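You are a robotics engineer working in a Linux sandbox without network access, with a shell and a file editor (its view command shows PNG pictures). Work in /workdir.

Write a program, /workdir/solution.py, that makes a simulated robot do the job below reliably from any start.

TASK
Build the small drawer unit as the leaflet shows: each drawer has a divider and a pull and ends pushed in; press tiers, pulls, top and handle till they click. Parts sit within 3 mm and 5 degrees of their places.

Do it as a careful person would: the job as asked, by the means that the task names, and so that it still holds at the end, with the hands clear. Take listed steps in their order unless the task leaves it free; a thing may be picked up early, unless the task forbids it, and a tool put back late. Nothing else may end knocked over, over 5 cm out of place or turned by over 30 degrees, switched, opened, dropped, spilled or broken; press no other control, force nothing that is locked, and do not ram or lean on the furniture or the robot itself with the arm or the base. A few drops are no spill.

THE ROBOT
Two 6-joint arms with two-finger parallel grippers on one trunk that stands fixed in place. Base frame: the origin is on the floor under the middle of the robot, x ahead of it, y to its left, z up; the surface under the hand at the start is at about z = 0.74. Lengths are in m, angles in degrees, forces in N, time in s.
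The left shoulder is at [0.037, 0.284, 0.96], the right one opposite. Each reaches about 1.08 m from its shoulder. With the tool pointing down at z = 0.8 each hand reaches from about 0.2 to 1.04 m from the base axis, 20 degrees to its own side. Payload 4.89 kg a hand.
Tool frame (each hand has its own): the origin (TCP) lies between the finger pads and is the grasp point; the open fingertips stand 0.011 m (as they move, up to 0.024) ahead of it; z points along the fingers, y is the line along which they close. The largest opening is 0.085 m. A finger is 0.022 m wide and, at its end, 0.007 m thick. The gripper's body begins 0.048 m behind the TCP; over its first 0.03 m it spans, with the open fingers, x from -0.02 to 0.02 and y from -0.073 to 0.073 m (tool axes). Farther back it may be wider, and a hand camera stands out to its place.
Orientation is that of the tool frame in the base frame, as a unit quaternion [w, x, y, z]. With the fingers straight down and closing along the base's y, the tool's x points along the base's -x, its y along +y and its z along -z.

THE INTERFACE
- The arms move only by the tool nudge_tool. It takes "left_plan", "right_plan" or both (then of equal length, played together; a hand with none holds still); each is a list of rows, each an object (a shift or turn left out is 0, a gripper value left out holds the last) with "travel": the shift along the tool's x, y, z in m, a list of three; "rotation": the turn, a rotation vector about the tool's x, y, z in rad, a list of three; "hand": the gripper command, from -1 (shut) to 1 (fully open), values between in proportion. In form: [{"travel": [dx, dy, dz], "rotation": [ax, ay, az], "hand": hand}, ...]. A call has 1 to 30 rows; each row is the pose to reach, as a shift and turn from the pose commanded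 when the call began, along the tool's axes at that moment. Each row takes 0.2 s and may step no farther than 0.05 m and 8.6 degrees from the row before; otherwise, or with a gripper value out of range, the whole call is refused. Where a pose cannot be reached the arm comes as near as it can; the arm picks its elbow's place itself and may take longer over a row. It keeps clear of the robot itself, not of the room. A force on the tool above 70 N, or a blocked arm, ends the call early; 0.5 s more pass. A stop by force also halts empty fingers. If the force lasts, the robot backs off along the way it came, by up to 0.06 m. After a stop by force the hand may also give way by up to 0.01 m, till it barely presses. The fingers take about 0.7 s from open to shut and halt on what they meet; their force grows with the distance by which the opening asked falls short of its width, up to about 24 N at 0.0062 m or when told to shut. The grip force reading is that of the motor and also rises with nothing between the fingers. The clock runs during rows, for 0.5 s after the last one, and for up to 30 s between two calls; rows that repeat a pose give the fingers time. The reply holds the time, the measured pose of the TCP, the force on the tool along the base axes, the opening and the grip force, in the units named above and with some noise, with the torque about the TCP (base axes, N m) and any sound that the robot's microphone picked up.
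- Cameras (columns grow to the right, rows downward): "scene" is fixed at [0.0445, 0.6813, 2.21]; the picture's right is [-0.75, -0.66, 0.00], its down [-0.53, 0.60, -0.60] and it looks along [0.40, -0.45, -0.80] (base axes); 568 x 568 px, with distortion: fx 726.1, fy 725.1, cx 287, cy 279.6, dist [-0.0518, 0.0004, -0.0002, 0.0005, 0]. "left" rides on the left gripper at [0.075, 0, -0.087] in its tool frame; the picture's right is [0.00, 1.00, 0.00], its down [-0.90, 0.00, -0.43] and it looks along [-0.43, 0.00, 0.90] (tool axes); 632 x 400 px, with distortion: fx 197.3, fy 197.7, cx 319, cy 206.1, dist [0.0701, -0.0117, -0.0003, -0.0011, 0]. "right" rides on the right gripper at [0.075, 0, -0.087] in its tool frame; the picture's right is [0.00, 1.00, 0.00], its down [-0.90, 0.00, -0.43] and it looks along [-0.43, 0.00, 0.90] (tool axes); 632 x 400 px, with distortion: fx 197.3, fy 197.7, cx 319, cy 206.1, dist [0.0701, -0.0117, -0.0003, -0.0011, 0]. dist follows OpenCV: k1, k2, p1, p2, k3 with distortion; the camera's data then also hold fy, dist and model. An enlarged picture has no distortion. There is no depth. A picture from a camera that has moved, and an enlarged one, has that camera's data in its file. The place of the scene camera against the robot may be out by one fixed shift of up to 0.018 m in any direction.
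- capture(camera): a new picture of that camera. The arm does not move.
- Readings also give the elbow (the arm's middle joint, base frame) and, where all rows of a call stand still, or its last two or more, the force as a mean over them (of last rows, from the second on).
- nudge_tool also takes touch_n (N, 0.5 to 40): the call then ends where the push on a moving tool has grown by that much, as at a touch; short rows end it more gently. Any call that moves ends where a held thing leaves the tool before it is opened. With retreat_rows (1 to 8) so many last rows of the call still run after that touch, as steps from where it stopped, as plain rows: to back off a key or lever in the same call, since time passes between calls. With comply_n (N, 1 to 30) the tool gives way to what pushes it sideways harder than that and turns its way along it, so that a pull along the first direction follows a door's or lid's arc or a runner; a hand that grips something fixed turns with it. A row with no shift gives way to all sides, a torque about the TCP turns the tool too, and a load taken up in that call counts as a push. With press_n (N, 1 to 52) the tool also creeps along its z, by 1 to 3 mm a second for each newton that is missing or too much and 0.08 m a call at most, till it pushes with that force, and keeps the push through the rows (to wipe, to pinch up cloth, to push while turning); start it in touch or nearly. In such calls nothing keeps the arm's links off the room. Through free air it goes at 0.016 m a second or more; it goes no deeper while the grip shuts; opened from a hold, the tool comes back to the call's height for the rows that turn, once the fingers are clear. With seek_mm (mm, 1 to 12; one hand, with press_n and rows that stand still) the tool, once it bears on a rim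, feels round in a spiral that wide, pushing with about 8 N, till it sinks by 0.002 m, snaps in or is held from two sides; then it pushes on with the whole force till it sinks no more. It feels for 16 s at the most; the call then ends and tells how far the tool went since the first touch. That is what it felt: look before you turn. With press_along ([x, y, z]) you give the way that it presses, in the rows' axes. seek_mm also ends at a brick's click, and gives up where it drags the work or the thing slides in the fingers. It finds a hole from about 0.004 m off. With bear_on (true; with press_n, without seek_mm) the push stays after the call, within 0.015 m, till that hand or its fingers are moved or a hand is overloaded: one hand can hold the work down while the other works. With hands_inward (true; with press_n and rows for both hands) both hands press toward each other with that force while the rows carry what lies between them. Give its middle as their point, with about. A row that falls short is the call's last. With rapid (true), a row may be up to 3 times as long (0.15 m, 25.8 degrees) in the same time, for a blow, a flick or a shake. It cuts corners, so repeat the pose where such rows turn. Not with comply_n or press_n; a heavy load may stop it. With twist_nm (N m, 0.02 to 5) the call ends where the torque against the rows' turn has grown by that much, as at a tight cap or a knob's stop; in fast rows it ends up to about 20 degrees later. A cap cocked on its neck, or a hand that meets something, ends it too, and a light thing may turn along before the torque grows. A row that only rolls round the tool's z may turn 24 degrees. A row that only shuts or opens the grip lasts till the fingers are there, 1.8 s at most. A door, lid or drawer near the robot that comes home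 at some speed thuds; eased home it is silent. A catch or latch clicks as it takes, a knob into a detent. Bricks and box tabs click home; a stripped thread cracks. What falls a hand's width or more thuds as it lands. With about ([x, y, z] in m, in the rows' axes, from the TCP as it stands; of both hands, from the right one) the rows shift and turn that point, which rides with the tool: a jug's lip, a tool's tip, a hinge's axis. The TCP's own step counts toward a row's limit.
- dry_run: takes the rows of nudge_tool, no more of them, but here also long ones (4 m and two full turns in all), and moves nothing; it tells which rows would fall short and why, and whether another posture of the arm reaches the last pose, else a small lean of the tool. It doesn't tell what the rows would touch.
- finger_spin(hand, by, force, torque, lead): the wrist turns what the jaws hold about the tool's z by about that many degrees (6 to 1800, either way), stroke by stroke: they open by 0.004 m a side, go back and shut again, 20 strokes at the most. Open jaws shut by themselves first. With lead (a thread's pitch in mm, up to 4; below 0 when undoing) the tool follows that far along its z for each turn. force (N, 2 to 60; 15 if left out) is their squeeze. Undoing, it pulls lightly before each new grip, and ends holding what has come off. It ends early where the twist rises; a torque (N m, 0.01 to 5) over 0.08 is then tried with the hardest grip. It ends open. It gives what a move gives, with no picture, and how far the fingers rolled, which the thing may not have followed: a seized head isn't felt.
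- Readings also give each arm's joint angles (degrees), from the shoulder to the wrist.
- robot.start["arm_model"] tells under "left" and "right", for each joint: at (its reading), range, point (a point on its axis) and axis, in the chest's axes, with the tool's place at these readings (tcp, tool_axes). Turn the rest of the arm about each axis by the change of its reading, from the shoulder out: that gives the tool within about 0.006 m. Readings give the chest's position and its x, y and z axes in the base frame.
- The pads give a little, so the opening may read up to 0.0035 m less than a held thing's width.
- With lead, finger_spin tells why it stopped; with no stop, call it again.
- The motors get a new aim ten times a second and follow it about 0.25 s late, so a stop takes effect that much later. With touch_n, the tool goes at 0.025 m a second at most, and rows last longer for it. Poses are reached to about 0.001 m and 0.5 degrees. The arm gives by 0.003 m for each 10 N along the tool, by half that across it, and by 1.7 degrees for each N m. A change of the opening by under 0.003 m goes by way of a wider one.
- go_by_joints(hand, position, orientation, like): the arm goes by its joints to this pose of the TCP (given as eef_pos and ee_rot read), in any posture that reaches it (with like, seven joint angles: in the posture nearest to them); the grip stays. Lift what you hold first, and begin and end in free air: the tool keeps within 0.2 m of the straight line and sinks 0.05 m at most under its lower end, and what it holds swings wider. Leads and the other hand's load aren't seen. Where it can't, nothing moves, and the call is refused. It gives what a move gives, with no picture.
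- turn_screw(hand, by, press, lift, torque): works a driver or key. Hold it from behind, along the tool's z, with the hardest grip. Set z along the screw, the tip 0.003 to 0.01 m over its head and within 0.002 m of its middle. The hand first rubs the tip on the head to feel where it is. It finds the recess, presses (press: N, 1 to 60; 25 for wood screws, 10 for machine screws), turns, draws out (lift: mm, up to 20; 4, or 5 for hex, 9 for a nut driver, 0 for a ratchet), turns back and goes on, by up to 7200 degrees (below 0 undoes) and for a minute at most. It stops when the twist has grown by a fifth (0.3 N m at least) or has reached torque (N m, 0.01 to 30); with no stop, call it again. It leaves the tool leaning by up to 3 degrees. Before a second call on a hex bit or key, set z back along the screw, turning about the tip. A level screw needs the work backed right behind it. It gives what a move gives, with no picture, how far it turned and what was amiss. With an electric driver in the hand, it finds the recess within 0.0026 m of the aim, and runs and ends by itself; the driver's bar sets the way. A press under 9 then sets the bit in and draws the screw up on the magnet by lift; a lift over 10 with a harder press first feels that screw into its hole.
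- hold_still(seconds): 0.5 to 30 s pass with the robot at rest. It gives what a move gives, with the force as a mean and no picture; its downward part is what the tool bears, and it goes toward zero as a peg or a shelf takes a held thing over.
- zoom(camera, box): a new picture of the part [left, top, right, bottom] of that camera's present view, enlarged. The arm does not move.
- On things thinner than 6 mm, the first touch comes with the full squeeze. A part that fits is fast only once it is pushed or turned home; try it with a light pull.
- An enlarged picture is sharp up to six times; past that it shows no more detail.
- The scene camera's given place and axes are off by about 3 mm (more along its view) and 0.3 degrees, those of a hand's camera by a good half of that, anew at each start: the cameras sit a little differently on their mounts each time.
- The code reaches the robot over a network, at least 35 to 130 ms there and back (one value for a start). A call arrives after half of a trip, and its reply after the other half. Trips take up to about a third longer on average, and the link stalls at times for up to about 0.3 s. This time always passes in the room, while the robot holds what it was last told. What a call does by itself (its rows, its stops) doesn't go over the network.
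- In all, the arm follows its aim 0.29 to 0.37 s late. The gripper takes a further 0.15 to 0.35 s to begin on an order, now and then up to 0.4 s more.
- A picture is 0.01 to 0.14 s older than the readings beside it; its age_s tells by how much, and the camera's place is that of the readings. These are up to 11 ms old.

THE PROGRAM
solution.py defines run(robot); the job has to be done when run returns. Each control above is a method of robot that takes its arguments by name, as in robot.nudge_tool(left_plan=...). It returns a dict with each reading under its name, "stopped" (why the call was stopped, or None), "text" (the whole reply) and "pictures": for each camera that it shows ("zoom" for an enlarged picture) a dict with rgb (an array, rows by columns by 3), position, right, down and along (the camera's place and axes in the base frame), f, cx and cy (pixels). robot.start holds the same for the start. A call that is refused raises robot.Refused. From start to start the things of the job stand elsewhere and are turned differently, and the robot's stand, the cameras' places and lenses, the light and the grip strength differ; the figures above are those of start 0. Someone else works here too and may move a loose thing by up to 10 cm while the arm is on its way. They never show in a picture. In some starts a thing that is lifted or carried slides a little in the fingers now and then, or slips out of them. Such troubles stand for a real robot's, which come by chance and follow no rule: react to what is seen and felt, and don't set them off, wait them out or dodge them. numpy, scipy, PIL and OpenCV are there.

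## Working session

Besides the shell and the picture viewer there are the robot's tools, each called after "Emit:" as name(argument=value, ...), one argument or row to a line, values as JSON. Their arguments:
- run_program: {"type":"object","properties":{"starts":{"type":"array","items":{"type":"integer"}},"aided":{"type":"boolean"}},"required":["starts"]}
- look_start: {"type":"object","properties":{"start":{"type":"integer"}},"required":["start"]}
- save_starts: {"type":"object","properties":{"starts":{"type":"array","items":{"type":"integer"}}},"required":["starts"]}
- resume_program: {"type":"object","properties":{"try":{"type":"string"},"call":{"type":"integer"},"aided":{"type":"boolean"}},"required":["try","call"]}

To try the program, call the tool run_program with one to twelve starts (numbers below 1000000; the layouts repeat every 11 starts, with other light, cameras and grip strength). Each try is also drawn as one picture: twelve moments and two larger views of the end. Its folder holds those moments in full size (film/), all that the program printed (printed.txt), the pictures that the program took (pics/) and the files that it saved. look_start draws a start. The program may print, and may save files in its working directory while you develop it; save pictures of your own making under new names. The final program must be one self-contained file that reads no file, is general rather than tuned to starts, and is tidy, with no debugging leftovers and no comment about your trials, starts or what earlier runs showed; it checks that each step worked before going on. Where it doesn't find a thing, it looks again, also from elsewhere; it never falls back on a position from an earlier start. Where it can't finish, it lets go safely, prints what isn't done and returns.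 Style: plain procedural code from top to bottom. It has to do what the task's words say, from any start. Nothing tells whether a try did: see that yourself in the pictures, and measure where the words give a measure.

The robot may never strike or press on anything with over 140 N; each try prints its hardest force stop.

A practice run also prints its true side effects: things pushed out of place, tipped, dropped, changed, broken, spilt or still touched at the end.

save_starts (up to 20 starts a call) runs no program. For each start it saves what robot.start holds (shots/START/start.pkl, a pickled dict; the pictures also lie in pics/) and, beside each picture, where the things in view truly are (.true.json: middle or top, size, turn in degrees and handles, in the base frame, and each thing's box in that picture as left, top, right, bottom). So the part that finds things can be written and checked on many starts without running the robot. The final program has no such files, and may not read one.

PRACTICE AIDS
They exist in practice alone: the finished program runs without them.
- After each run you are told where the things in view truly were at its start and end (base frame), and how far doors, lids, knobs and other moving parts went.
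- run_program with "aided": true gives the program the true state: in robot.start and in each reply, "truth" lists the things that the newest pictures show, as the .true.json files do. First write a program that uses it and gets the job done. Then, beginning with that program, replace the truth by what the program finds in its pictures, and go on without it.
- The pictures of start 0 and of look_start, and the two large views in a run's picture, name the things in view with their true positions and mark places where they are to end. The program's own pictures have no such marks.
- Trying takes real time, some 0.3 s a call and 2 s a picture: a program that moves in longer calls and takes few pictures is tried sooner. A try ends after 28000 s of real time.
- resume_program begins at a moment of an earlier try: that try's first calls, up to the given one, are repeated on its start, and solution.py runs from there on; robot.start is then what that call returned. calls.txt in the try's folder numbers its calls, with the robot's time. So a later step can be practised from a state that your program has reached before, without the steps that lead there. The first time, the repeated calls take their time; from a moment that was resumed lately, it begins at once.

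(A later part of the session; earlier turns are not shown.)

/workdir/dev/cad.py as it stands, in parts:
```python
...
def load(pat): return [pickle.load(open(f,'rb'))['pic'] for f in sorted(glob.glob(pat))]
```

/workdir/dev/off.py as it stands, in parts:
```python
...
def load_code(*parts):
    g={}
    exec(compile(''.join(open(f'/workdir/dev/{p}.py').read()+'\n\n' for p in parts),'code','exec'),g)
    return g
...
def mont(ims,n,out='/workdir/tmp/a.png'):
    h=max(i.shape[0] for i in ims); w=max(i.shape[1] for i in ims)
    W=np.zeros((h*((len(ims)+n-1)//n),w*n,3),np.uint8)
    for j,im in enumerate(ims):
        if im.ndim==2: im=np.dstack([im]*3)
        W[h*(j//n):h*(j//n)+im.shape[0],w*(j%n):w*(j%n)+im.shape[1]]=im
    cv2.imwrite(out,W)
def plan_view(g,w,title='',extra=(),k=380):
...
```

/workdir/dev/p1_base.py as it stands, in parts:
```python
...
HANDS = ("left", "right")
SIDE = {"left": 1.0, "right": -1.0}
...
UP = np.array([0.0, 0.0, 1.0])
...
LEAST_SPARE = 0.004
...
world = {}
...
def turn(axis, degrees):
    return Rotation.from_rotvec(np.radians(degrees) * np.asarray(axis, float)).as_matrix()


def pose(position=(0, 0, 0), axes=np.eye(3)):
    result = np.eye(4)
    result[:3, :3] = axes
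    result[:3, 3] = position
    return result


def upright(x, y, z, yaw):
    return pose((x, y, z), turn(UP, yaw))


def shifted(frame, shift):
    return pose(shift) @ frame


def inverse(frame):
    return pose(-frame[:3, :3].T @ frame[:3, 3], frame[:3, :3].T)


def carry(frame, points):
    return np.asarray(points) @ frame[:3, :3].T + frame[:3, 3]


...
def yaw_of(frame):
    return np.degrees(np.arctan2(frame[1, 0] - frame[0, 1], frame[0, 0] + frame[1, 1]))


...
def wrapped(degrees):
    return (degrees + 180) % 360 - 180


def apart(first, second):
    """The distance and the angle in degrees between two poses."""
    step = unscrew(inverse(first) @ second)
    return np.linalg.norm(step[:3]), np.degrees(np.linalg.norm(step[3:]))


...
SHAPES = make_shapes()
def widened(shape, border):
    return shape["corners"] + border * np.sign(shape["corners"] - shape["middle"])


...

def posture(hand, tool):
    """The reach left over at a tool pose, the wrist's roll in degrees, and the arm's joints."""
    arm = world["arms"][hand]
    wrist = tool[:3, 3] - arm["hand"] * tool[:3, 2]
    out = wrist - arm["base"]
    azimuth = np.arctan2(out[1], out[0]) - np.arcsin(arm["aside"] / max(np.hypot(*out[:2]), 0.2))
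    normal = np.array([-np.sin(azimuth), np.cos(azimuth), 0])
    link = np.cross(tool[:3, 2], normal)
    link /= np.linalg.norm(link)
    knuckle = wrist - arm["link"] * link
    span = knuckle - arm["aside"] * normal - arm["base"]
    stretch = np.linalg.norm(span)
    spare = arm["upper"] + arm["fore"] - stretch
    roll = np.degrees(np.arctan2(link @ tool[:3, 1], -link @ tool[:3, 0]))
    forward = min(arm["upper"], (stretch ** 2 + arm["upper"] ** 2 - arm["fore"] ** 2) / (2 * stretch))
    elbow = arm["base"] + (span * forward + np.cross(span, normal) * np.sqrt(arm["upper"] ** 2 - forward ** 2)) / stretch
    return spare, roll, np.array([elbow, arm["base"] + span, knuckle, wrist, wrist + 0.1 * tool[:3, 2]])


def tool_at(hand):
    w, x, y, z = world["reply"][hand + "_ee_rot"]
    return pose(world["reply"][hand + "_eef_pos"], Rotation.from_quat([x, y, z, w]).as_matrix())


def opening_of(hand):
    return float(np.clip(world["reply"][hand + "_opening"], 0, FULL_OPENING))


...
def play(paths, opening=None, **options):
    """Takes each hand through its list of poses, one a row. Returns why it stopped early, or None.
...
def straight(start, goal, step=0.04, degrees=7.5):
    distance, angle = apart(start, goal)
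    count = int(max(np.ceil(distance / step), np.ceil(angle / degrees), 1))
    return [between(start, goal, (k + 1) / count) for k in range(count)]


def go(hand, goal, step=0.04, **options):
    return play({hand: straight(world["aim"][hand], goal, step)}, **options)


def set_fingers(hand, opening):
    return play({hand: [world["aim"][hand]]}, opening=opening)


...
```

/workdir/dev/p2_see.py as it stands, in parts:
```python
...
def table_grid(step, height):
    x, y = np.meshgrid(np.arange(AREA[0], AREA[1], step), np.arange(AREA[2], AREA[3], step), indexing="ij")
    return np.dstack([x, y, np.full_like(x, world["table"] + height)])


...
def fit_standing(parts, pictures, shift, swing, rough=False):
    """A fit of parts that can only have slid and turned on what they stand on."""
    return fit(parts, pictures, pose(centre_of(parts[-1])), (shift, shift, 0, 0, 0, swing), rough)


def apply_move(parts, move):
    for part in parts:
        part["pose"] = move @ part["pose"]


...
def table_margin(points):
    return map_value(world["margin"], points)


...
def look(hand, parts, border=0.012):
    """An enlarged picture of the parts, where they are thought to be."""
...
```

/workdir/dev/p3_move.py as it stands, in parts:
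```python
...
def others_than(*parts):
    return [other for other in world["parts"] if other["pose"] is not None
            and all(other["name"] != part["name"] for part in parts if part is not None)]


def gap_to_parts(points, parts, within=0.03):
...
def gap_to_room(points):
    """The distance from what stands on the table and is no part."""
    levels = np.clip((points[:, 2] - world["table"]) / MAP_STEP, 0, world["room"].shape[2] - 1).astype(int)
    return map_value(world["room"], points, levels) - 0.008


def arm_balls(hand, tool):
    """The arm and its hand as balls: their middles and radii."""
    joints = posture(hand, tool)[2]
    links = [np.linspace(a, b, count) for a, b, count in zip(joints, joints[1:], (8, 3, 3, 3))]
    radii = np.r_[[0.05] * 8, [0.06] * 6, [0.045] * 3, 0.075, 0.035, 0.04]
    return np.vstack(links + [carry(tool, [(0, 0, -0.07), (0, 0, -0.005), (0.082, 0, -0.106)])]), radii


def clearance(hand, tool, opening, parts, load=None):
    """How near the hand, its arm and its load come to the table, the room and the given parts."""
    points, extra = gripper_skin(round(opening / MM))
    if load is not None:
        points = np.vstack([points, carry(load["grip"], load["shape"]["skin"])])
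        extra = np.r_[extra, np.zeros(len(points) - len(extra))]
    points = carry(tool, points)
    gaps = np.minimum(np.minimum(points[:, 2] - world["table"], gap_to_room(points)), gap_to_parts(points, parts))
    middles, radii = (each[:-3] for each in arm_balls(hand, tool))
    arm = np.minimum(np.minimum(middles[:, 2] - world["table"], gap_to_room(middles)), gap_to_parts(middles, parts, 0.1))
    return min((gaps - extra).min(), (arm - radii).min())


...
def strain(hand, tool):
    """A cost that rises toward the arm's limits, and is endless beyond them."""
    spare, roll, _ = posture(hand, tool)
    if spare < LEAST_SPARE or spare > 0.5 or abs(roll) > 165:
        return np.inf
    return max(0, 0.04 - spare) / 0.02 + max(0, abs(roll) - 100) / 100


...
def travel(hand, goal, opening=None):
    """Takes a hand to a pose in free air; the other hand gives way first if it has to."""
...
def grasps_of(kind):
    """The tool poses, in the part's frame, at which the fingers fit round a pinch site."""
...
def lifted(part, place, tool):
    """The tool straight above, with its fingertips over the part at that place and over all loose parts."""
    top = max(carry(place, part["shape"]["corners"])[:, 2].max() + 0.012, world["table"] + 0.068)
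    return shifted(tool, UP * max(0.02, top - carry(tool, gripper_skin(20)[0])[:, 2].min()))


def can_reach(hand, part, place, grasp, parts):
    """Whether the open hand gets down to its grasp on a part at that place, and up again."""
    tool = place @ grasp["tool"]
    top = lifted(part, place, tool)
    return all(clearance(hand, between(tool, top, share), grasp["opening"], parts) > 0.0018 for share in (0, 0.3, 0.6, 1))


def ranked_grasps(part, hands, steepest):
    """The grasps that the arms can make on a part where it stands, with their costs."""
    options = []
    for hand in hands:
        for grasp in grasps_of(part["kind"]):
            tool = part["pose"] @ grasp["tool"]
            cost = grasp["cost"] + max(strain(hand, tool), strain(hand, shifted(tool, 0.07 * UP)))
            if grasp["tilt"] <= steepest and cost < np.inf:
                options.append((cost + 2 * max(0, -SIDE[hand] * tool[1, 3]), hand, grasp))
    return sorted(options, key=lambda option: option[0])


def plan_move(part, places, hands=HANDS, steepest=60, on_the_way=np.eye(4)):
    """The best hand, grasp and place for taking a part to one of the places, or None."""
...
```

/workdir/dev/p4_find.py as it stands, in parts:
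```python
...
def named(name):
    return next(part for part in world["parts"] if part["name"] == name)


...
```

View /workdir/tmp/a.png

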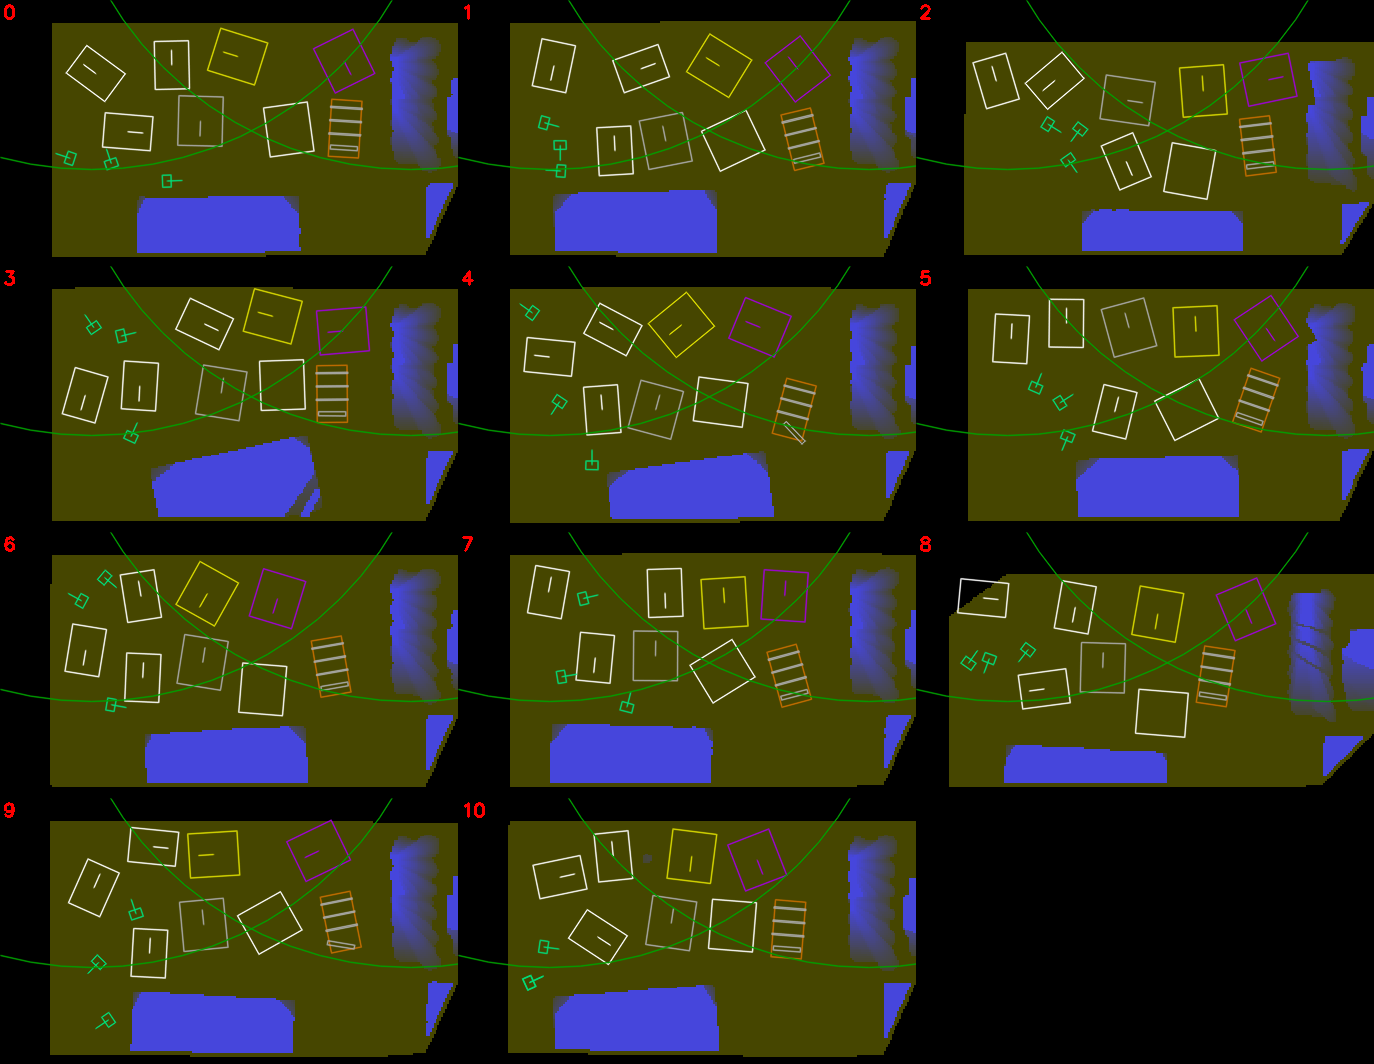

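```bash
cd /workdir; cat > dev/p5_job.py <<'E'
# ------------------------------------------------------- picking and putting

def refit(parts, pictures, shift, angle):
    """Follows standing parts to where the pictures show them. Returns how far that is."""
    for scale in (1, 4):
        result = fit_standing(parts, pictures, scale * shift, scale * angle)
        if result["edges"] > 0.42 and result["colour"] > 0.7:
            before = parts[-1]["pose"]
            apply_move(parts, result["move"])
            return apart(before, parts[-1]["pose"])
    raise RuntimeError("the %s is not where it was" % parts[-1]["name"])


def refit_in_hand(hand, pictures):
    part, tool = world["held"][hand], tool_at(hand)
    for scale in (1, 4):
        result = fit([part], pictures, tool @ pose(0.014 * UP), (1.2 * scale, 0.4, 1.2 * scale, 1.5, 2.5 * scale, 1))
        if result["edges"] > 0.42 and result["colour"] > 0.7:
            apply_move([part], result["move"])
            part["grip"] = inverse(tool) @ part["pose"]
            return
    raise RuntimeError("the %s is not seen in the fingers" % part["name"])


def pick_up(part, plan):
    hand, grasp = plan["hand"], plan["grasp"]
    travel(hand, lifted(part, part["pose"], part["pose"] @ grasp["tool"]), grasp["opening"])
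    distance, angle = refit([part], [look(hand, [part])], 2, 2)
    if distance > 0.006 or angle > 5:
        raise RuntimeError("the %s has been moved" % part["name"])
    tool = part["pose"] @ grasp["tool"]
    top = lifted(part, part["pose"], tool)
    if play({hand: [top] + straight(top, tool, 0.005)}, touch_n=5):
        raise RuntimeError("the fingers met something on their way to the %s" % part["name"])
    set_fingers(hand, 0)
    if not -0.0045 < opening_of(hand) - grasp["width"] < 0.003 or opening_of(hand) < 0.0003:
        raise RuntimeError("the fingers did not close on the %s" % part["name"])
    part["grip"] = inverse(tool_at(hand)) @ part["pose"]
    world["held"][hand] = part
    low = carry(part["pose"], part["shape"]["corners"])[:, 2].min()
    clear = shifted(tool, UP * 0.016)
    if play({hand: straight(tool, clear, 0.004) + straight(clear, shifted(tool, UP * max(0.03, world["table"] + 0.066 - low)), 0.02)}):
        raise RuntimeError("the %s could not be lifted" % part["name"])


def let_go(hand, opening):
    part = world["held"][hand]
    world["held"][hand] = None
    set_fingers(hand, opening)
    tool = world["aim"][hand]
    if go(hand, lifted(part, part["pose"], tool), 0.015):
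        raise RuntimeError("the hand could not draw back from the %s" % part["name"])


def set_down(part, plan):
    hand, place = plan["hand"], plan["place"]
    travel(hand, shifted(place, 0.066 * UP) @ inverse(part["grip"]))
    refit_in_hand(hand, [look(hand, [part])])
    tool = place @ inverse(part["grip"])
    go(hand, shifted(tool, 0.062 * UP), 0.01)
    stopped = go(hand, shifted(tool, -0.004 * UP), 0.005, touch_n=3)
    if abs(part["pose"][2, 3] - place[2, 3]) > 0.006:
        raise RuntimeError("the %s met something above the table" % part["name"])
    let_go(hand, plan["grasp"]["opening"])
    part["pose"] = place
    refit([part], [look(hand, [part])], 2, 2)


# ------------------------------------------------------------ making room

def outline(shape, place, border=0.0):
    return cv2.convexHull(carry(place, widened(shape, border))[:, :2].astype(np.float32))


def overlap(first, second):
    return cv2.intersectConvexConvex(first, second)[0] > 1e-7


def site_outline(site):
    """The unit's ground, with the room in front that the first drawer needs."""
    return cv2.convexHull(carry(site, [(x, y, 0) for x in (-0.07, 0.07) for y in (-0.125, 0.077)])[:, :2].astype(np.float32))


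def free_places(part, keep_out):
    """Places on the table where the part may stand, by how little they cost."""
    shape, taken = part["shape"], [outline(other["shape"], other["pose"]) for other in others_than(part)]
    grid = table_grid(0.015, 0).reshape(-1, 3)
    reach = np.min([np.linalg.norm(grid[:, :2] - world["arms"][hand]["base"][:2], axis=1) for hand in HANDS], axis=0)
    half = (shape["high"] - shape["low"])[:2].min() / 2
    good = (table_margin(grid) > half + 0.025) & (gap_to_room(grid + 0.01 * UP) > half + 0.01) & (reach < 1.04)
    good &= gap_to_parts(grid + 0.002 * UP, others_than(part), 0.1) > half + 0.012
    options = []
    for point, radius in zip(grid[good], reach[good]):
        for yaw in range(0, 360, 30):
            place = upright(*point, yaw)
            corners = carry(place, shape["corners"])
            rim = outline(shape, place, 0.014)
            if (table_margin(corners).min() > 0.02 and gap_to_room(corners).min() > 0.012
                    and not any(overlap(rim, other) for other in taken + keep_out)):
                crowding = sum(overlap(outline(shape, place, border), other) for border in (0.025, 0.04) for other in taken + keep_out)
                options.append((25 * max(0, radius - 0.84) + 3 * np.linalg.norm(point - part["pose"][:3, 3]) + 0.25 * crowding
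                                + 20 * max(0, 0.06 - table_margin(corners).min())
                                + abs(wrapped(yaw - yaw_of(part["pose"]))) / 300, place))
    return sorted(options, key=lambda option: option[0])


def plan_parking(part, keep_out):
    options = free_places(part, keep_out)
    for first in range(0, min(len(options), 120), 12):
        plan = plan_move(part, [place for _, place in options[first:first + 12]])
        if plan:
            return dict(plan, cost=plan["cost"] / 3 + options[first][0])
    return None


def choose_site():
    """Where to build: near both arms, away from the table's edge, with few parts in the way."""
    grey = named("grey tier")
    options = []
    for x in np.arange(0.70, 0.811, 0.01):
        for y in np.arange(-0.12, 0.121, 0.01):
            site = upright(x, y, world["table"], -90)
            far = max(np.linalg.norm(site[:2, 3] - world["arms"][hand]["base"][:2]) for hand in HANDS)
            margin = table_margin(carry(site, grey["shape"]["corners"])).min()
            blockers = [part for part in others_than(grey) if overlap(outline(part["shape"], part["pose"]), site_outline(site))]
            if margin > 0.03 and far < 0.87 and all(part["kind"] != "rack" for part in blockers):
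                options.append((len(blockers) + 20 * max(0, far - 0.81) + 20 * max(0, 0.08 - margin), site, blockers))
    return min(options, key=lambda option: option[0])[1:]
E
cat > tmp/site.py <<'E'
import sys,time; sys.path.insert(0,'dev')
from off import *
g=load_code('p1_base','p2_see','p3_move','p4_find','p5_job'); globals().update(g)
ims=[]
def d(p): return 'none' if p is None else '%s t%d w%.0f c%.1f'%(p['hand'][0],p['grasp']['tilt'],1000*p['grasp']['width'],p['cost'])
for s in range(11):
    world.clear(); world.update(pickle.load(open(f'tmp/w{s}.pkl','rb'))); t0=time.time()
    site,bl=choose_site(); out=[str(np.round(site[:2,3],2))]
    for b in bl:
        p=plan_parking(b,[site_outline(site)]); out.append(b['name']+' '+d(p))
        if p: b['pose']=p['place']
    p=plan_move(named('grey tier'),[site]); out.append('grey '+d(p)); named('grey tier')['pose']=site
    ims.append(plan_view(g,world,str(s),k=300)); out.append('%.0fs |'%(time.time()-t0))
    left={k:[p for p in world['parts'] if p['kind']==k] for k in('drawer','pull','divider')}
    def do(cands,places,way=np.eye(4)):
        P=[(plan_move(c,places,steepest=35,on_the_way=way),c) for c in cands]; P.sort(key=lambda t:t[0]['cost'] if t[0] else 99); p,c=P[0]
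        out.append(c['kind'][:3]+' '+d(p)); cands[:]=[x for x in cands if x is not c]; c['pose']=p['place'] if p else places[0]; return c
    flip=pose(axes=turn(UP,180)); t=named('grey tier')
    for lv,nm in enumerate(('grey','purple','yellow')):
        if lv: t=do([named(nm+' tier')],[t['pose']@pose((0,0,.044))])
        dr=do(left['drawer'],[t['pose']@pose((0,-.001,.003))],pose((0,-.035,0)))
        do(left['pull'],[dr['pose']@pose((0,-.06957,.018))])
        q=dr['pose']@pose((0,.0121,.0024)); do(left['divider'],[q,q@flip])
    q=t['pose']@pose((0,0,.044)); t=do([named('top tray')],[q,q@flip]); q=t['pose']@pose((0,0,.0043)); do([named('handle')],[q,q@flip])
    print(s,'; '.join(out),'%.0fs'%(time.time()-t0),flush=True)
mont(ims,3)
E
OMP_NUM_THREADS=1 python tmp/site.py
```

```text
0 [ 0.74 -0.02]; yellow tier none; grey r t0 w3 c0.8; 63s |; dra r t0 w2 c1.7; pul none; div none; tie l t0 w3 c0.8; dra r t0 w2 c0.2; pul r t5 w24 c0.7; div l t25 w3 c2.5; tie none; dra r t0 w2 c0.3; pul r t25 w24 c2.3; div l t25 w3 c3.3; tra l t5 w3 c1.0; han l t25 w11 c5.1 88s
1 [ 0.74 -0.02]; yellow tier l t30 w3 c7.1; grey r t5 w3 c0.6; 11s |; dra r t0 w2 c0.0; pul r t0 w24 c0.3; div l t25 w3 c2.6; tie l t0 w3 c0.2; dra r t0 w2 c0.4; pul r t0 w24 c0.4; div l t25 w3 c5.0; tie l t30 w3 c3.4; dra r t0 w2 c1.2; pul r t10 w24 c1.4; div none; tra l t0 w3 c0.3; han none 21s
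2 [ 0.79 -0.04]; grey r t0 w3 c0.5; 1s |; dra r t0 w2 c0.1; pul r t0 w24 c0.3; div l t20 w3 c2.2; tie l t5 w3 c1.4; dra r t0 w2 c0.4; pul r t0 w24 c0.5; div l t25 w3 c4.1; tie l t0 w3 c0.1; dra r t5 w2 c3.5; pul r t15 w24 c2.0; div none; tra l t20 w3 c2.2; han none 9s
3 [0.7  0.03]; yellow tier none; grey r t0 w3 c0.6; 66s |; dra none; pul none; div none; tie l t0 w3 c0.4; dra r t0 w2 c0.4; pul r t0 w24 c0.2; div l t20 w3 c1.7; tie none; dra r t0 w2 c1.3; pul r t0 w24 c0.3; div l t20 w3 c2.0; tra l t0 w3 c0.6; han none 114s
4 [ 0.74 -0.02]; yellow tier r t0 w3 c5.1; grey r t0 w3 c0.4; 5s |; dra r t0 w2 c0.0; pul r t0 w24 c0.3; div l t20 w3 c1.7; tie l t0 w3 c0.3; dra r t0 w2 c0.3; pul r t25 w24 c2.6; div l t20 w3 c2.0; tie r t0 w3 c0.7; dra r t0 w2 c0.3; pul r t30 w13 c4.5; div l t15 w3 c4.1; tra l t5 w3 c1.0; han l t30 w11 c2.8 16s
5 [ 0.74 -0.06]; grey r t0 w3 c0.2; 1s |; dra r t0 w2 c0.0; pul r t0 w24 c0.1; div l t20 w3 c2.1; tie r t0 w3 c1.1; dra r t0 w2 c0.0; pul r t0 w24 c0.1; div l t25 w3 c2.5; tie l t0 w3 c0.1; dra none; pul r t25 w24 c2.8; div l t25 w3 c2.5; tra l t0 w3 c0.7; han l t20 w11 c3.2 17s
6 [0.74 0.04]; purple tier l t0 w3 c0.8; grey r t0 w3 c0.2; 5s |; dra r t0 w2 c0.0; pul r t0 w24 c0.3; div l t15 w3 c1.3; tie l t0 w3 c0.8; dra r t0 w2 c0.0; pul r t0 w24 c0.3; div l t15 w3 c1.3; tie r t0 w3 c0.8; dra r t0 w2 c0.4; pul r t15 w24 c1.5; div none; tra l t5 w3 c1.9; han none 14s
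7 [0.74 0.01]; yellow tier r t0 w3 c2.5; grey r t0 w3 c0.1; 4s |; dra r t0 w2 c0.0; pul r t0 w13 c2.2; div l t15 w3 c1.3; tie l t0 w3 c0.1; dra r t0 w2 c0.5; pul r t20 w13 c3.7; div l t15 w3 c3.8; tie r t0 w3 c0.1; dra r t0 w2 c0.5; pul r t0 w24 c0.2; div none; tra l t5 w3 c1.6; han none 16s
8 [ 0.79 -0.  ]; yellow tier r t0 w3 c5.2; grey r t0 w3 c0.1; 3s |; dra r t0 w2 c0.2; pul r t0 w24 c0.5; div l t5 w3 c0.4; tie l t10 w3 c1.8; dra r t0 w2 c0.4; pul r t20 w24 c2.1; div l t5 w3 c1.3; tie r t0 w3 c0.8; dra r t5 w2 c0.8; pul r t0 w24 c0.1; div none; tra r t30 w3 c4.2; han none 11s
9 [ 0.73 -0.04]; yellow tier l t30 w3 c7.9; grey r t0 w3 c0.1; 41s |; dra r t0 w2 c0.0; pul r t0 w24 c0.1; div l t20 w3 c1.8; tie l t0 w3 c0.6; dra r t0 w2 c0.1; pul r t10 w24 c1.4; div l t25 w3 c2.6; tie l t35 w3 c4.7; dra r t0 w2 c0.2; pul none; div none; tra l t0 w3 c0.3; han l t25 w11 c3.6 51s
10 [ 0.72 -0.04]; yellow tier l t0 w3 c2.1; grey r t0 w3 c0.2; 4s |; dra r t0 w2 c0.0; pul r t0 w24 c0.2; div l t15 w3 c1.3; tie l t0 w3 c0.8; dra r t0 w2 c0.2; pul r t20 w24 c2.2; div l t20 w3 c1.8; tie l t0 w3 c0.8; dra r t5 w2 c0.8; pul r t20 w24 c2.2; div l t20 w3 c2.6; tra l t0 w3 c0.6; han none 12s
```

View /workdir/tmp/a.png

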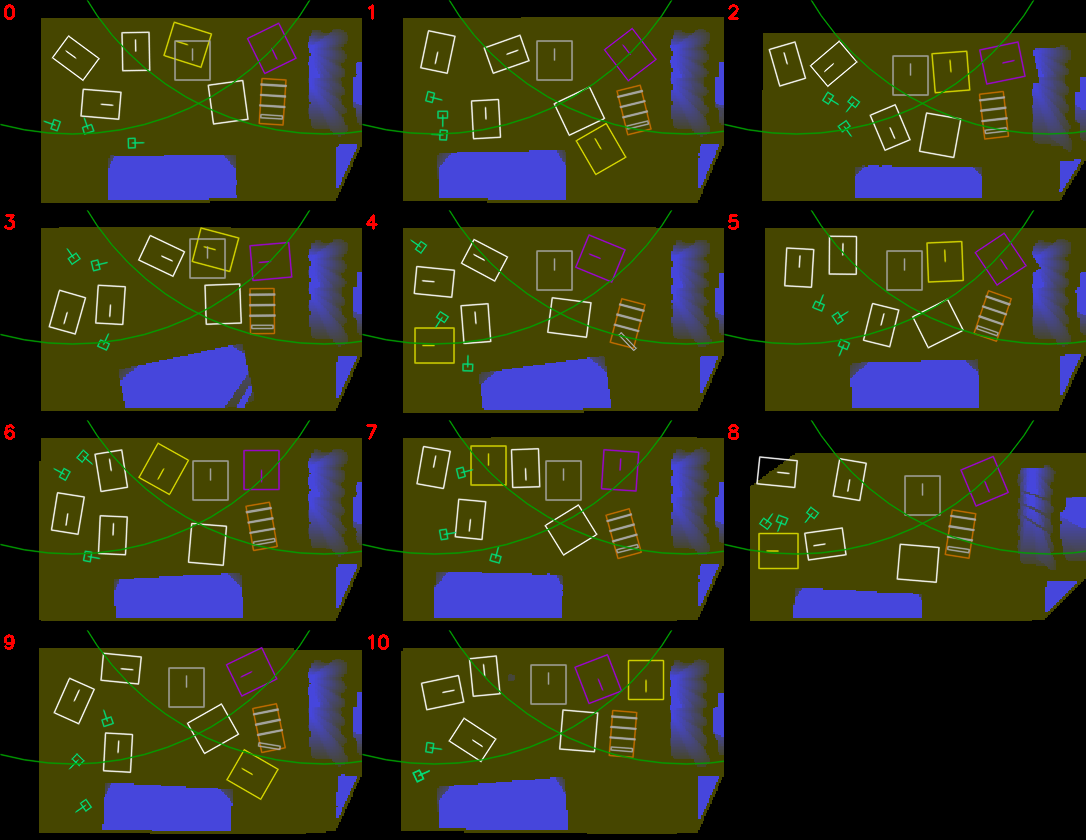

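```bash
cd /workdir; cat > tmp/d5.py <<'E'
import sys,time; sys.path.insert(0,'dev')
from off import *
g=load_code('p1_base','p2_see','p3_move','p4_find','p5_job'); globals().update(g)
world.update(pickle.load(open(f'tmp/w1.pkl','rb')))
p=named('divider 1')
for gr in grasps_of('divider')[:50]:
    if gr['tilt']<=25:
        t=p['pose']@gr['tool']; print(gr['tilt'],np.round(t[:3,3],3),np.round(posture('left',t)[:2],3),strain('left',t),[round(clearance('left',t,gr['opening'],[o]),4) for o in others_than(p) if o['kind'] in('rack','divider','handle')],round(clearance('left',t,gr['opening'],[]),4))
print({k:len(grasps_of(k)) for k in SHAPES if 'rack' not in k})
E
python tmp/d5.py
```

```text
25 [0.854 0.222 0.786] [5.2000e-02 6.2953e+01] 0.0 [np.float64(0.0043), np.float64(0.0123), np.float64(0.0129), np.float64(0.0129)] 0.0129
20 [0.853 0.224 0.786] [6.500e-02 6.515e+01] 0.0 [np.float64(-0.0021), np.float64(-0.0021), np.float64(-0.0021), np.float64(-0.0021)] -0.0021
15 [0.853 0.226 0.786] [ 0.077 67.168] 0.0 [np.float64(-0.0213), np.float64(-0.0213), np.float64(-0.0213), np.float64(-0.0213)] -0.0213
10 [0.853 0.228 0.785] [ 0.089 69.035] 0.0 [np.float64(-0.0311), np.float64(-0.0311), np.float64(-0.0311), np.float64(-0.0311)] -0.0311
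5 [0.852 0.23  0.785] [ 0.1   70.773] 0.0 [np.float64(-0.0456), np.float64(-0.0456), np.float64(-0.0456), np.float64(-0.0456)] -0.0456
0 [0.852 0.232 0.784] [ 0.111 72.402] 0.0 [np.float64(-0.068), np.float64(-0.068), np.float64(-0.068), np.float64(-0.068)] -0.068
5 [0.851 0.234 0.785] [ 0.122 73.94 ] 0.0 [np.float64(-0.063), np.float64(-0.063), np.float64(-0.063), np.float64(-0.063)] -0.063
10 [0.851 0.236 0.785] [ 0.132 75.403] 0.0 [np.float64(-0.0493), np.float64(-0.0493), np.float64(-0.0493), np.float64(-0.0493)] -0.0493
15 [0.85  0.238 0.786] [ 0.142 76.805] 0.0 [np.float64(-0.063), np.float64(-0.063), np.float64(-0.063), np.float64(-0.063)] -0.063
20 [0.85  0.24  0.786] [ 0.15  78.159] 0.0 [np.float64(-0.068), np.float64(-0.068), np.float64(-0.068), np.float64(-0.068)] -0.068
25 [0.849 0.242 0.786] [ 0.158 79.477] 0.0 [np.float64(-0.063), np.float64(-0.063), np.float64(-0.063), np.float64(-0.063)] -0.063
25 [0.849 0.242 0.786] [   0.158 -100.523] 0.005229795926975384 [np.float64(-0.063), np.float64(-0.063), np.float64(-0.063), np.float64(-0.063)] -0.063
20 [0.85  0.24  0.786] [   0.15  -101.841] 0.01841192861657106 [np.float64(-0.068), np.float64(-0.068), np.float64(-0.068), np.float64(-0.068)] -0.068
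15 [0.85  0.238 0.786] [   0.142 -103.195] 0.03194910112989589 [np.float64(-0.063), np.float64(-0.063), np.float64(-0.063), np.float64(-0.063)] -0.063
10 [0.851 0.236 0.785] [   0.132 -104.597] 0.045967354149956494 [np.float64(-0.0493), np.float64(-0.0493), np.float64(-0.0493), np.float64(-0.0493)] -0.0493
5 [0.851 0.234 0.785] [   0.122 -106.06 ] 0.0605977947266949 [np.float64(-0.063), np.float64(-0.063), np.float64(-0.063), np.float64(-0.063)] -0.063
0 [0.852 0.232 0.784] [   0.111 -107.598] 0.07598161832275437 [np.float64(-0.068), np.float64(-0.068), np.float64(-0.068), np.float64(-0.068)] -0.068
5 [0.852 0.23  0.785] [ 1.00000e-01 -1.09227e+02] 0.09227490153405611 [np.float64(-0.0456), np.float64(-0.0456), np.float64(-0.0456), np.float64(-0.0456)] -0.0456
10 [0.853 0.228 0.785] [ 8.90000e-02 -1.10965e+02] 0.10965354024563169 [np.float64(-0.0311), np.float64(-0.0311), np.float64(-0.0311), np.float64(-0.0311)] -0.0311
15 [0.853 0.226 0.786] [ 7.70000e-02 -1.12832e+02] 0.12831860276574786 [np.float64(-0.0213), np.float64(-0.0213), np.float64(-0.0213), np.float64(-0.0213)] -0.0213
20 [0.853 0.224 0.786] [ 6.5000e-02 -1.1485e+02] 0.14850228054059528 [np.float64(-0.0021), np.float64(-0.0021), np.float64(-0.0021), np.float64(-0.0021)] -0.0021
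25 [0.854 0.222 0.786] [ 5.20000e-02 -1.17047e+02] 0.1704745094147323 [np.float64(0.0043), np.float64(0.0123), np.float64(0.0129), np.float64(0.0129)] 0.0129
{'tier': 290, 'drawer': 372, 'pull': 126, 'divider': 246, 'tray': 468, 'handle': 200}
```

```bash
cd /workdir; python - <<'E'
s=open('dev/p1_base.py').read()
a=s.index('def posture('); b=s.index('def tool_at(')
s=s[:a]+'''def posture(hand, tool):
    """The reach left over at one or many tool poses, the wrist's roll in degrees, and the arm's joints."""
    arm = world["arms"][hand]
    wrist = tool[..., :3, 3] - arm["hand"] * tool[..., :3, 2]
    x, y = wrist[..., 0] - arm["base"][0], wrist[..., 1] - arm["base"][1]
    azimuth = np.arctan2(y, x) - np.arcsin(arm["aside"] / np.maximum(np.hypot(x, y), 0.2))
    normal = np.stack([-np.sin(azimuth), np.cos(azimuth), 0 * azimuth], -1)
    link = np.cross(tool[..., :3, 2], normal)
    link /= np.linalg.norm(link, axis=-1, keepdims=True)
    knuckle = wrist - arm["link"] * link
    span = knuckle - arm["aside"] * normal - arm["base"]
    stretch = np.linalg.norm(span, axis=-1, keepdims=True)
    roll = np.degrees(np.arctan2((link * tool[..., :3, 1]).sum(-1), -(link * tool[..., :3, 0]).sum(-1)))
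    forward = np.minimum(arm["upper"], (stretch ** 2 + arm["upper"] ** 2 - arm["fore"] ** 2) / (2 * stretch))
    elbow = arm["base"] + (span * forward + np.cross(span, normal) * np.sqrt(arm["upper"] ** 2 - forward ** 2)) / stretch
    joints = [elbow, arm["base"] + span, knuckle, wrist, wrist + 0.1 * tool[..., :3, 2]]
    return arm["upper"] + arm["fore"] - stretch[..., 0], roll, joints


'''+s[b:]
s=s.replace('''def shifted(frame, shift):
    return pose(shift) @ frame
''','''def shifted(frame, shift):
    return pose(shift) @ frame
''')
open('dev/p1_base.py','w').write(s)
s=open('dev/p3_move.py').read()
s=s.replace('''    middles, radii = (each[:-3] for each in arm_balls(hand, tool))
    arm = np.minimum(np.minimum(middles[:, 2] - world["table"], gap_to_room(middles)), gap_to_parts(middles, parts, 0.1))
    return min((gaps - extra).min(), (arm - radii).min())''','''    wrist = carry(tool, [(0, 0, -0.16), (0, 0, -0.2), (0, 0, -0.25)])
    return min((gaps - extra).min(), gap_to_room(wrist).min() - 0.05, gap_to_parts(wrist, parts, 0.1).min() - 0.05)''')
s=s.replace("How near the hand, its arm and its load","How near the hand, its wrist and its load")
s=s.replace('''    if spare < LEAST_SPARE or spare > 0.5 or abs(roll) > 165:
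        return np.inf
    return max(0, 0.04 - spare) / 0.02 + max(0, abs(roll) - 100) / 100
''','''    cost = np.maximum(0, 0.04 - spare) / 0.02 + np.maximum(0, np.abs(roll) - 100) / 100
    return np.where((spare < LEAST_SPARE) | (spare > 0.5) | (np.abs(roll) > 165), np.inf, cost)
''')
a=s.index('def ranked_grasps(')
s=s[:a]+'''def plan_move(part, places, hands=HANDS, steepest=60, on_the_way=np.eye(4), extra=0.0):
    """The best hand, grasp and place for taking a part to one of the places, or None."""
    grasps = [grasp for grasp in grasps_of(part["kind"]) if grasp["tilt"] <= steepest]
    tools = np.array([grasp["tool"] for grasp in grasps])
    picks, puts = part["pose"] @ tools, np.array(places)[:, None] @ tools
    hovers = (np.array(places) @ on_the_way)[:, None] @ tools
    swings = np.arccos(np.clip(((picks[..., :3, :3] * puts[..., :3, :3]).sum((-1, -2)) - 1) / 2, -1, 1))
    costs = np.array([np.array([grasp["cost"] for grasp in grasps]) + np.reshape(extra, (-1, 1)) + swings / 7
                      + np.maximum(strain(hand, picks), strain(hand, shifted(picks, 0.07 * UP)))
                      + np.maximum(strain(hand, puts), strain(hand, shifted(hovers, 0.06 * UP)))
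                      + 2 * np.maximum(0, -SIDE[hand] * picks[:, 1, 3]) for hand in hands])
    parts, can_pick, tests = others_than(part), {}, 0
    for index in np.argsort(costs, axis=None):
        h, p, g = np.unravel_index(index, costs.shape)
        if np.isinf(costs[h, p, g]) or tests > 600:
            break
        if g not in can_pick:
            can_pick[g] = fingers_fit(part, part["pose"], grasps[g], parts)
        if can_pick[g]:
            tests += 1
            if all(fingers_fit(part, place, grasps[g], parts) for place in (places[p], places[p] @ on_the_way)):
                return {"hand": hands[h], "grasp": grasps[g], "place": places[p], "cost": costs[h, p, g]}
    return None
'''
s=s.replace('def can_reach(hand, part,','def fingers_fit(part,').replace('clearance(hand, ','clearance(')
open('dev/p3_move.py','w').write(s)
s=open('dev/p5_job.py').read()
a=s.index('    options = free_places(part, keep_out)'); b=s.index('def choose_site')
s=s[:a]+'''    options = free_places(part, keep_out)[:400]
    return plan_move(part, [place for _, place in options], extra=[2 * cost for cost, _ in options]) if options else None


'''+s[b:]
open('dev/p5_job.py','w').write(s)
E
OMP_NUM_THREADS=1 python tmp/site.py
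```

```text
0 [ 0.74 -0.02]; yellow tier l t15 w3 c13.3; grey r t0 w3 c0.8; 3s |; dra r t0 w2 c0.0; pul r t5 w24 c0.7; div l t0 w3 c0.0; tie l t0 w3 c0.8; dra r t0 w2 c0.2; pul r t0 w24 c1.8; div l t0 w3 c0.0; tie l t15 w3 c2.3; dra r t0 w2 c0.3; pul r t25 w24 c2.3; div l t0 w3 c0.0; tra l t0 w3 c0.6; han l t0 w11 c0.6 7s
1 [ 0.74 -0.02]; yellow tier l t15 w3 c13.7; grey r t5 w3 c0.6; 2s |; dra r t0 w2 c0.0; pul r t0 w24 c0.3; div l t0 w3 c0.0; tie l t0 w3 c0.2; dra r t0 w2 c0.4; pul r t0 w24 c0.4; div l t0 w3 c0.0; tie l t15 w3 c3.5; dra r t0 w2 c1.2; pul r t10 w24 c1.4; div l t0 w3 c0.1; tra l t0 w3 c0.3; han l t15 w11 c1.8 3s
2 [ 0.79 -0.04]; grey r t0 w3 c0.5; 0s |; dra r t0 w2 c0.1; pul r t0 w24 c0.3; div l t0 w3 c0.0; tie l t5 w3 c0.7; dra r t0 w2 c0.4; pul r t0 w24 c0.5; div l t0 w3 c0.2; tie l t0 w3 c0.1; dra r t5 w2 c3.5; pul r t15 w24 c2.0; div l t10 w3 c1.3; tra l t20 w3 c2.2; han l t15 w71 c2.8 2s
3 [0.7  0.03]; yellow tier l t15 w3 c11.4; grey r t0 w3 c0.2; 2s |; dra r t0 w2 c0.3; pul r t0 w24 c0.2; div l t0 w3 c0.0; tie l t0 w3 c0.4; dra r t0 w2 c0.4; pul r t0 w24 c0.3; div l t0 w3 c0.0; tie l t15 w3 c2.3; dra r t0 w2 c0.5; pul r t25 w24 c2.2; div l t0 w3 c0.0; tra l t0 w3 c0.6; han l t0 w11 c1.0 4s
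4 [ 0.74 -0.02]; yellow tier r t0 w3 c10.3; grey r t0 w3 c0.4; 2s |; dra r t0 w2 c0.0; pul r t0 w24 c0.3; div l t0 w3 c0.0; tie l t0 w3 c0.3; dra r t0 w2 c0.3; pul r t25 w24 c2.5; div l t0 w3 c0.1; tie r t0 w3 c0.7; dra r t0 w2 c0.3; pul r t30 w13 c4.5; div l t15 w3 c4.1; tra l t5 w3 c1.0; han l t25 w11 c2.6 5s
5 [ 0.74 -0.06]; grey r t0 w3 c0.2; 0s |; dra r t0 w2 c0.0; pul r t0 w24 c0.1; div l t0 w3 c0.1; tie l t0 w3 c0.9; dra r t0 w2 c0.0; pul r t0 w24 c0.1; div l t0 w3 c0.1; tie l t0 w3 c0.1; dra none; pul r t25 w24 c2.8; div l t0 w3 c0.1; tra l t0 w3 c0.7; han l t0 w11 c1.7 5s
6 [0.74 0.04]; purple tier l t0 w3 c1.6; grey r t0 w3 c0.2; 2s |; dra r t0 w2 c0.0; pul r t0 w24 c0.3; div l t0 w3 c0.0; tie l t0 w3 c0.7; dra r t0 w2 c0.0; pul r t0 w24 c0.3; div l t0 w3 c0.0; tie r t0 w3 c0.8; dra r t0 w2 c0.4; pul r t15 w24 c1.5; div l t0 w3 c0.0; tra l t5 w3 c1.9; han l t10 w11 c1.7 4s
7 [0.74 0.01]; yellow tier r t0 w3 c5.1; grey r t0 w3 c0.1; 1s |; dra r t0 w2 c0.0; pul r t0 w13 c2.2; div l t0 w3 c0.0; tie l t0 w3 c0.1; dra r t0 w2 c0.5; pul r t20 w13 c3.7; div l t0 w3 c0.0; tie r t0 w3 c0.1; dra r t0 w2 c0.5; pul r t0 w24 c0.2; div l t10 w3 c0.9; tra l t5 w3 c1.6; han l t25 w11 c2.5 5s
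8 [ 0.79 -0.  ]; yellow tier r t0 w3 c10.7; grey r t0 w3 c0.1; 1s |; dra r t0 w2 c0.2; pul r t0 w24 c0.1; div l t0 w3 c0.0; tie l t0 w3 c1.0; dra r t0 w2 c0.4; pul r t0 w24 c0.5; div l t0 w3 c0.6; tie r t15 w3 c2.3; dra r t5 w2 c0.8; pul r t0 w24 c0.4; div l t20 w3 c3.4; tra r t35 w3 c4.0; han l t20 w71 c3.2 4s
9 [ 0.73 -0.04]; yellow tier l t10 w3 c13.1; grey r t0 w3 c0.1; 2s |; dra r t0 w2 c0.0; pul r t0 w24 c0.1; div l t0 w3 c0.0; tie l t0 w3 c0.6; dra r t0 w2 c0.1; pul r t10 w24 c1.4; div l t0 w3 c0.0; tie l t10 w3 c2.9; dra r t0 w2 c0.2; pul none; div l t15 w3 c1.4; tra l t0 w3 c0.3; han l t0 w11 c0.7 4s
10 [ 0.72 -0.04]; yellow tier l t0 w3 c4.4; grey r t0 w3 c0.2; 2s |; dra r t0 w2 c0.0; pul r t0 w24 c0.2; div l t0 w3 c0.0; tie l t0 w3 c0.8; dra r t0 w2 c0.2; pul r t20 w24 c2.2; div l t0 w3 c0.0; tie l t0 w3 c0.7; dra r t5 w2 c0.8; pul r t20 w24 c2.2; div l t0 w3 c0.0; tra l t0 w3 c0.6; han l t0 w11 c1.5 3s
```

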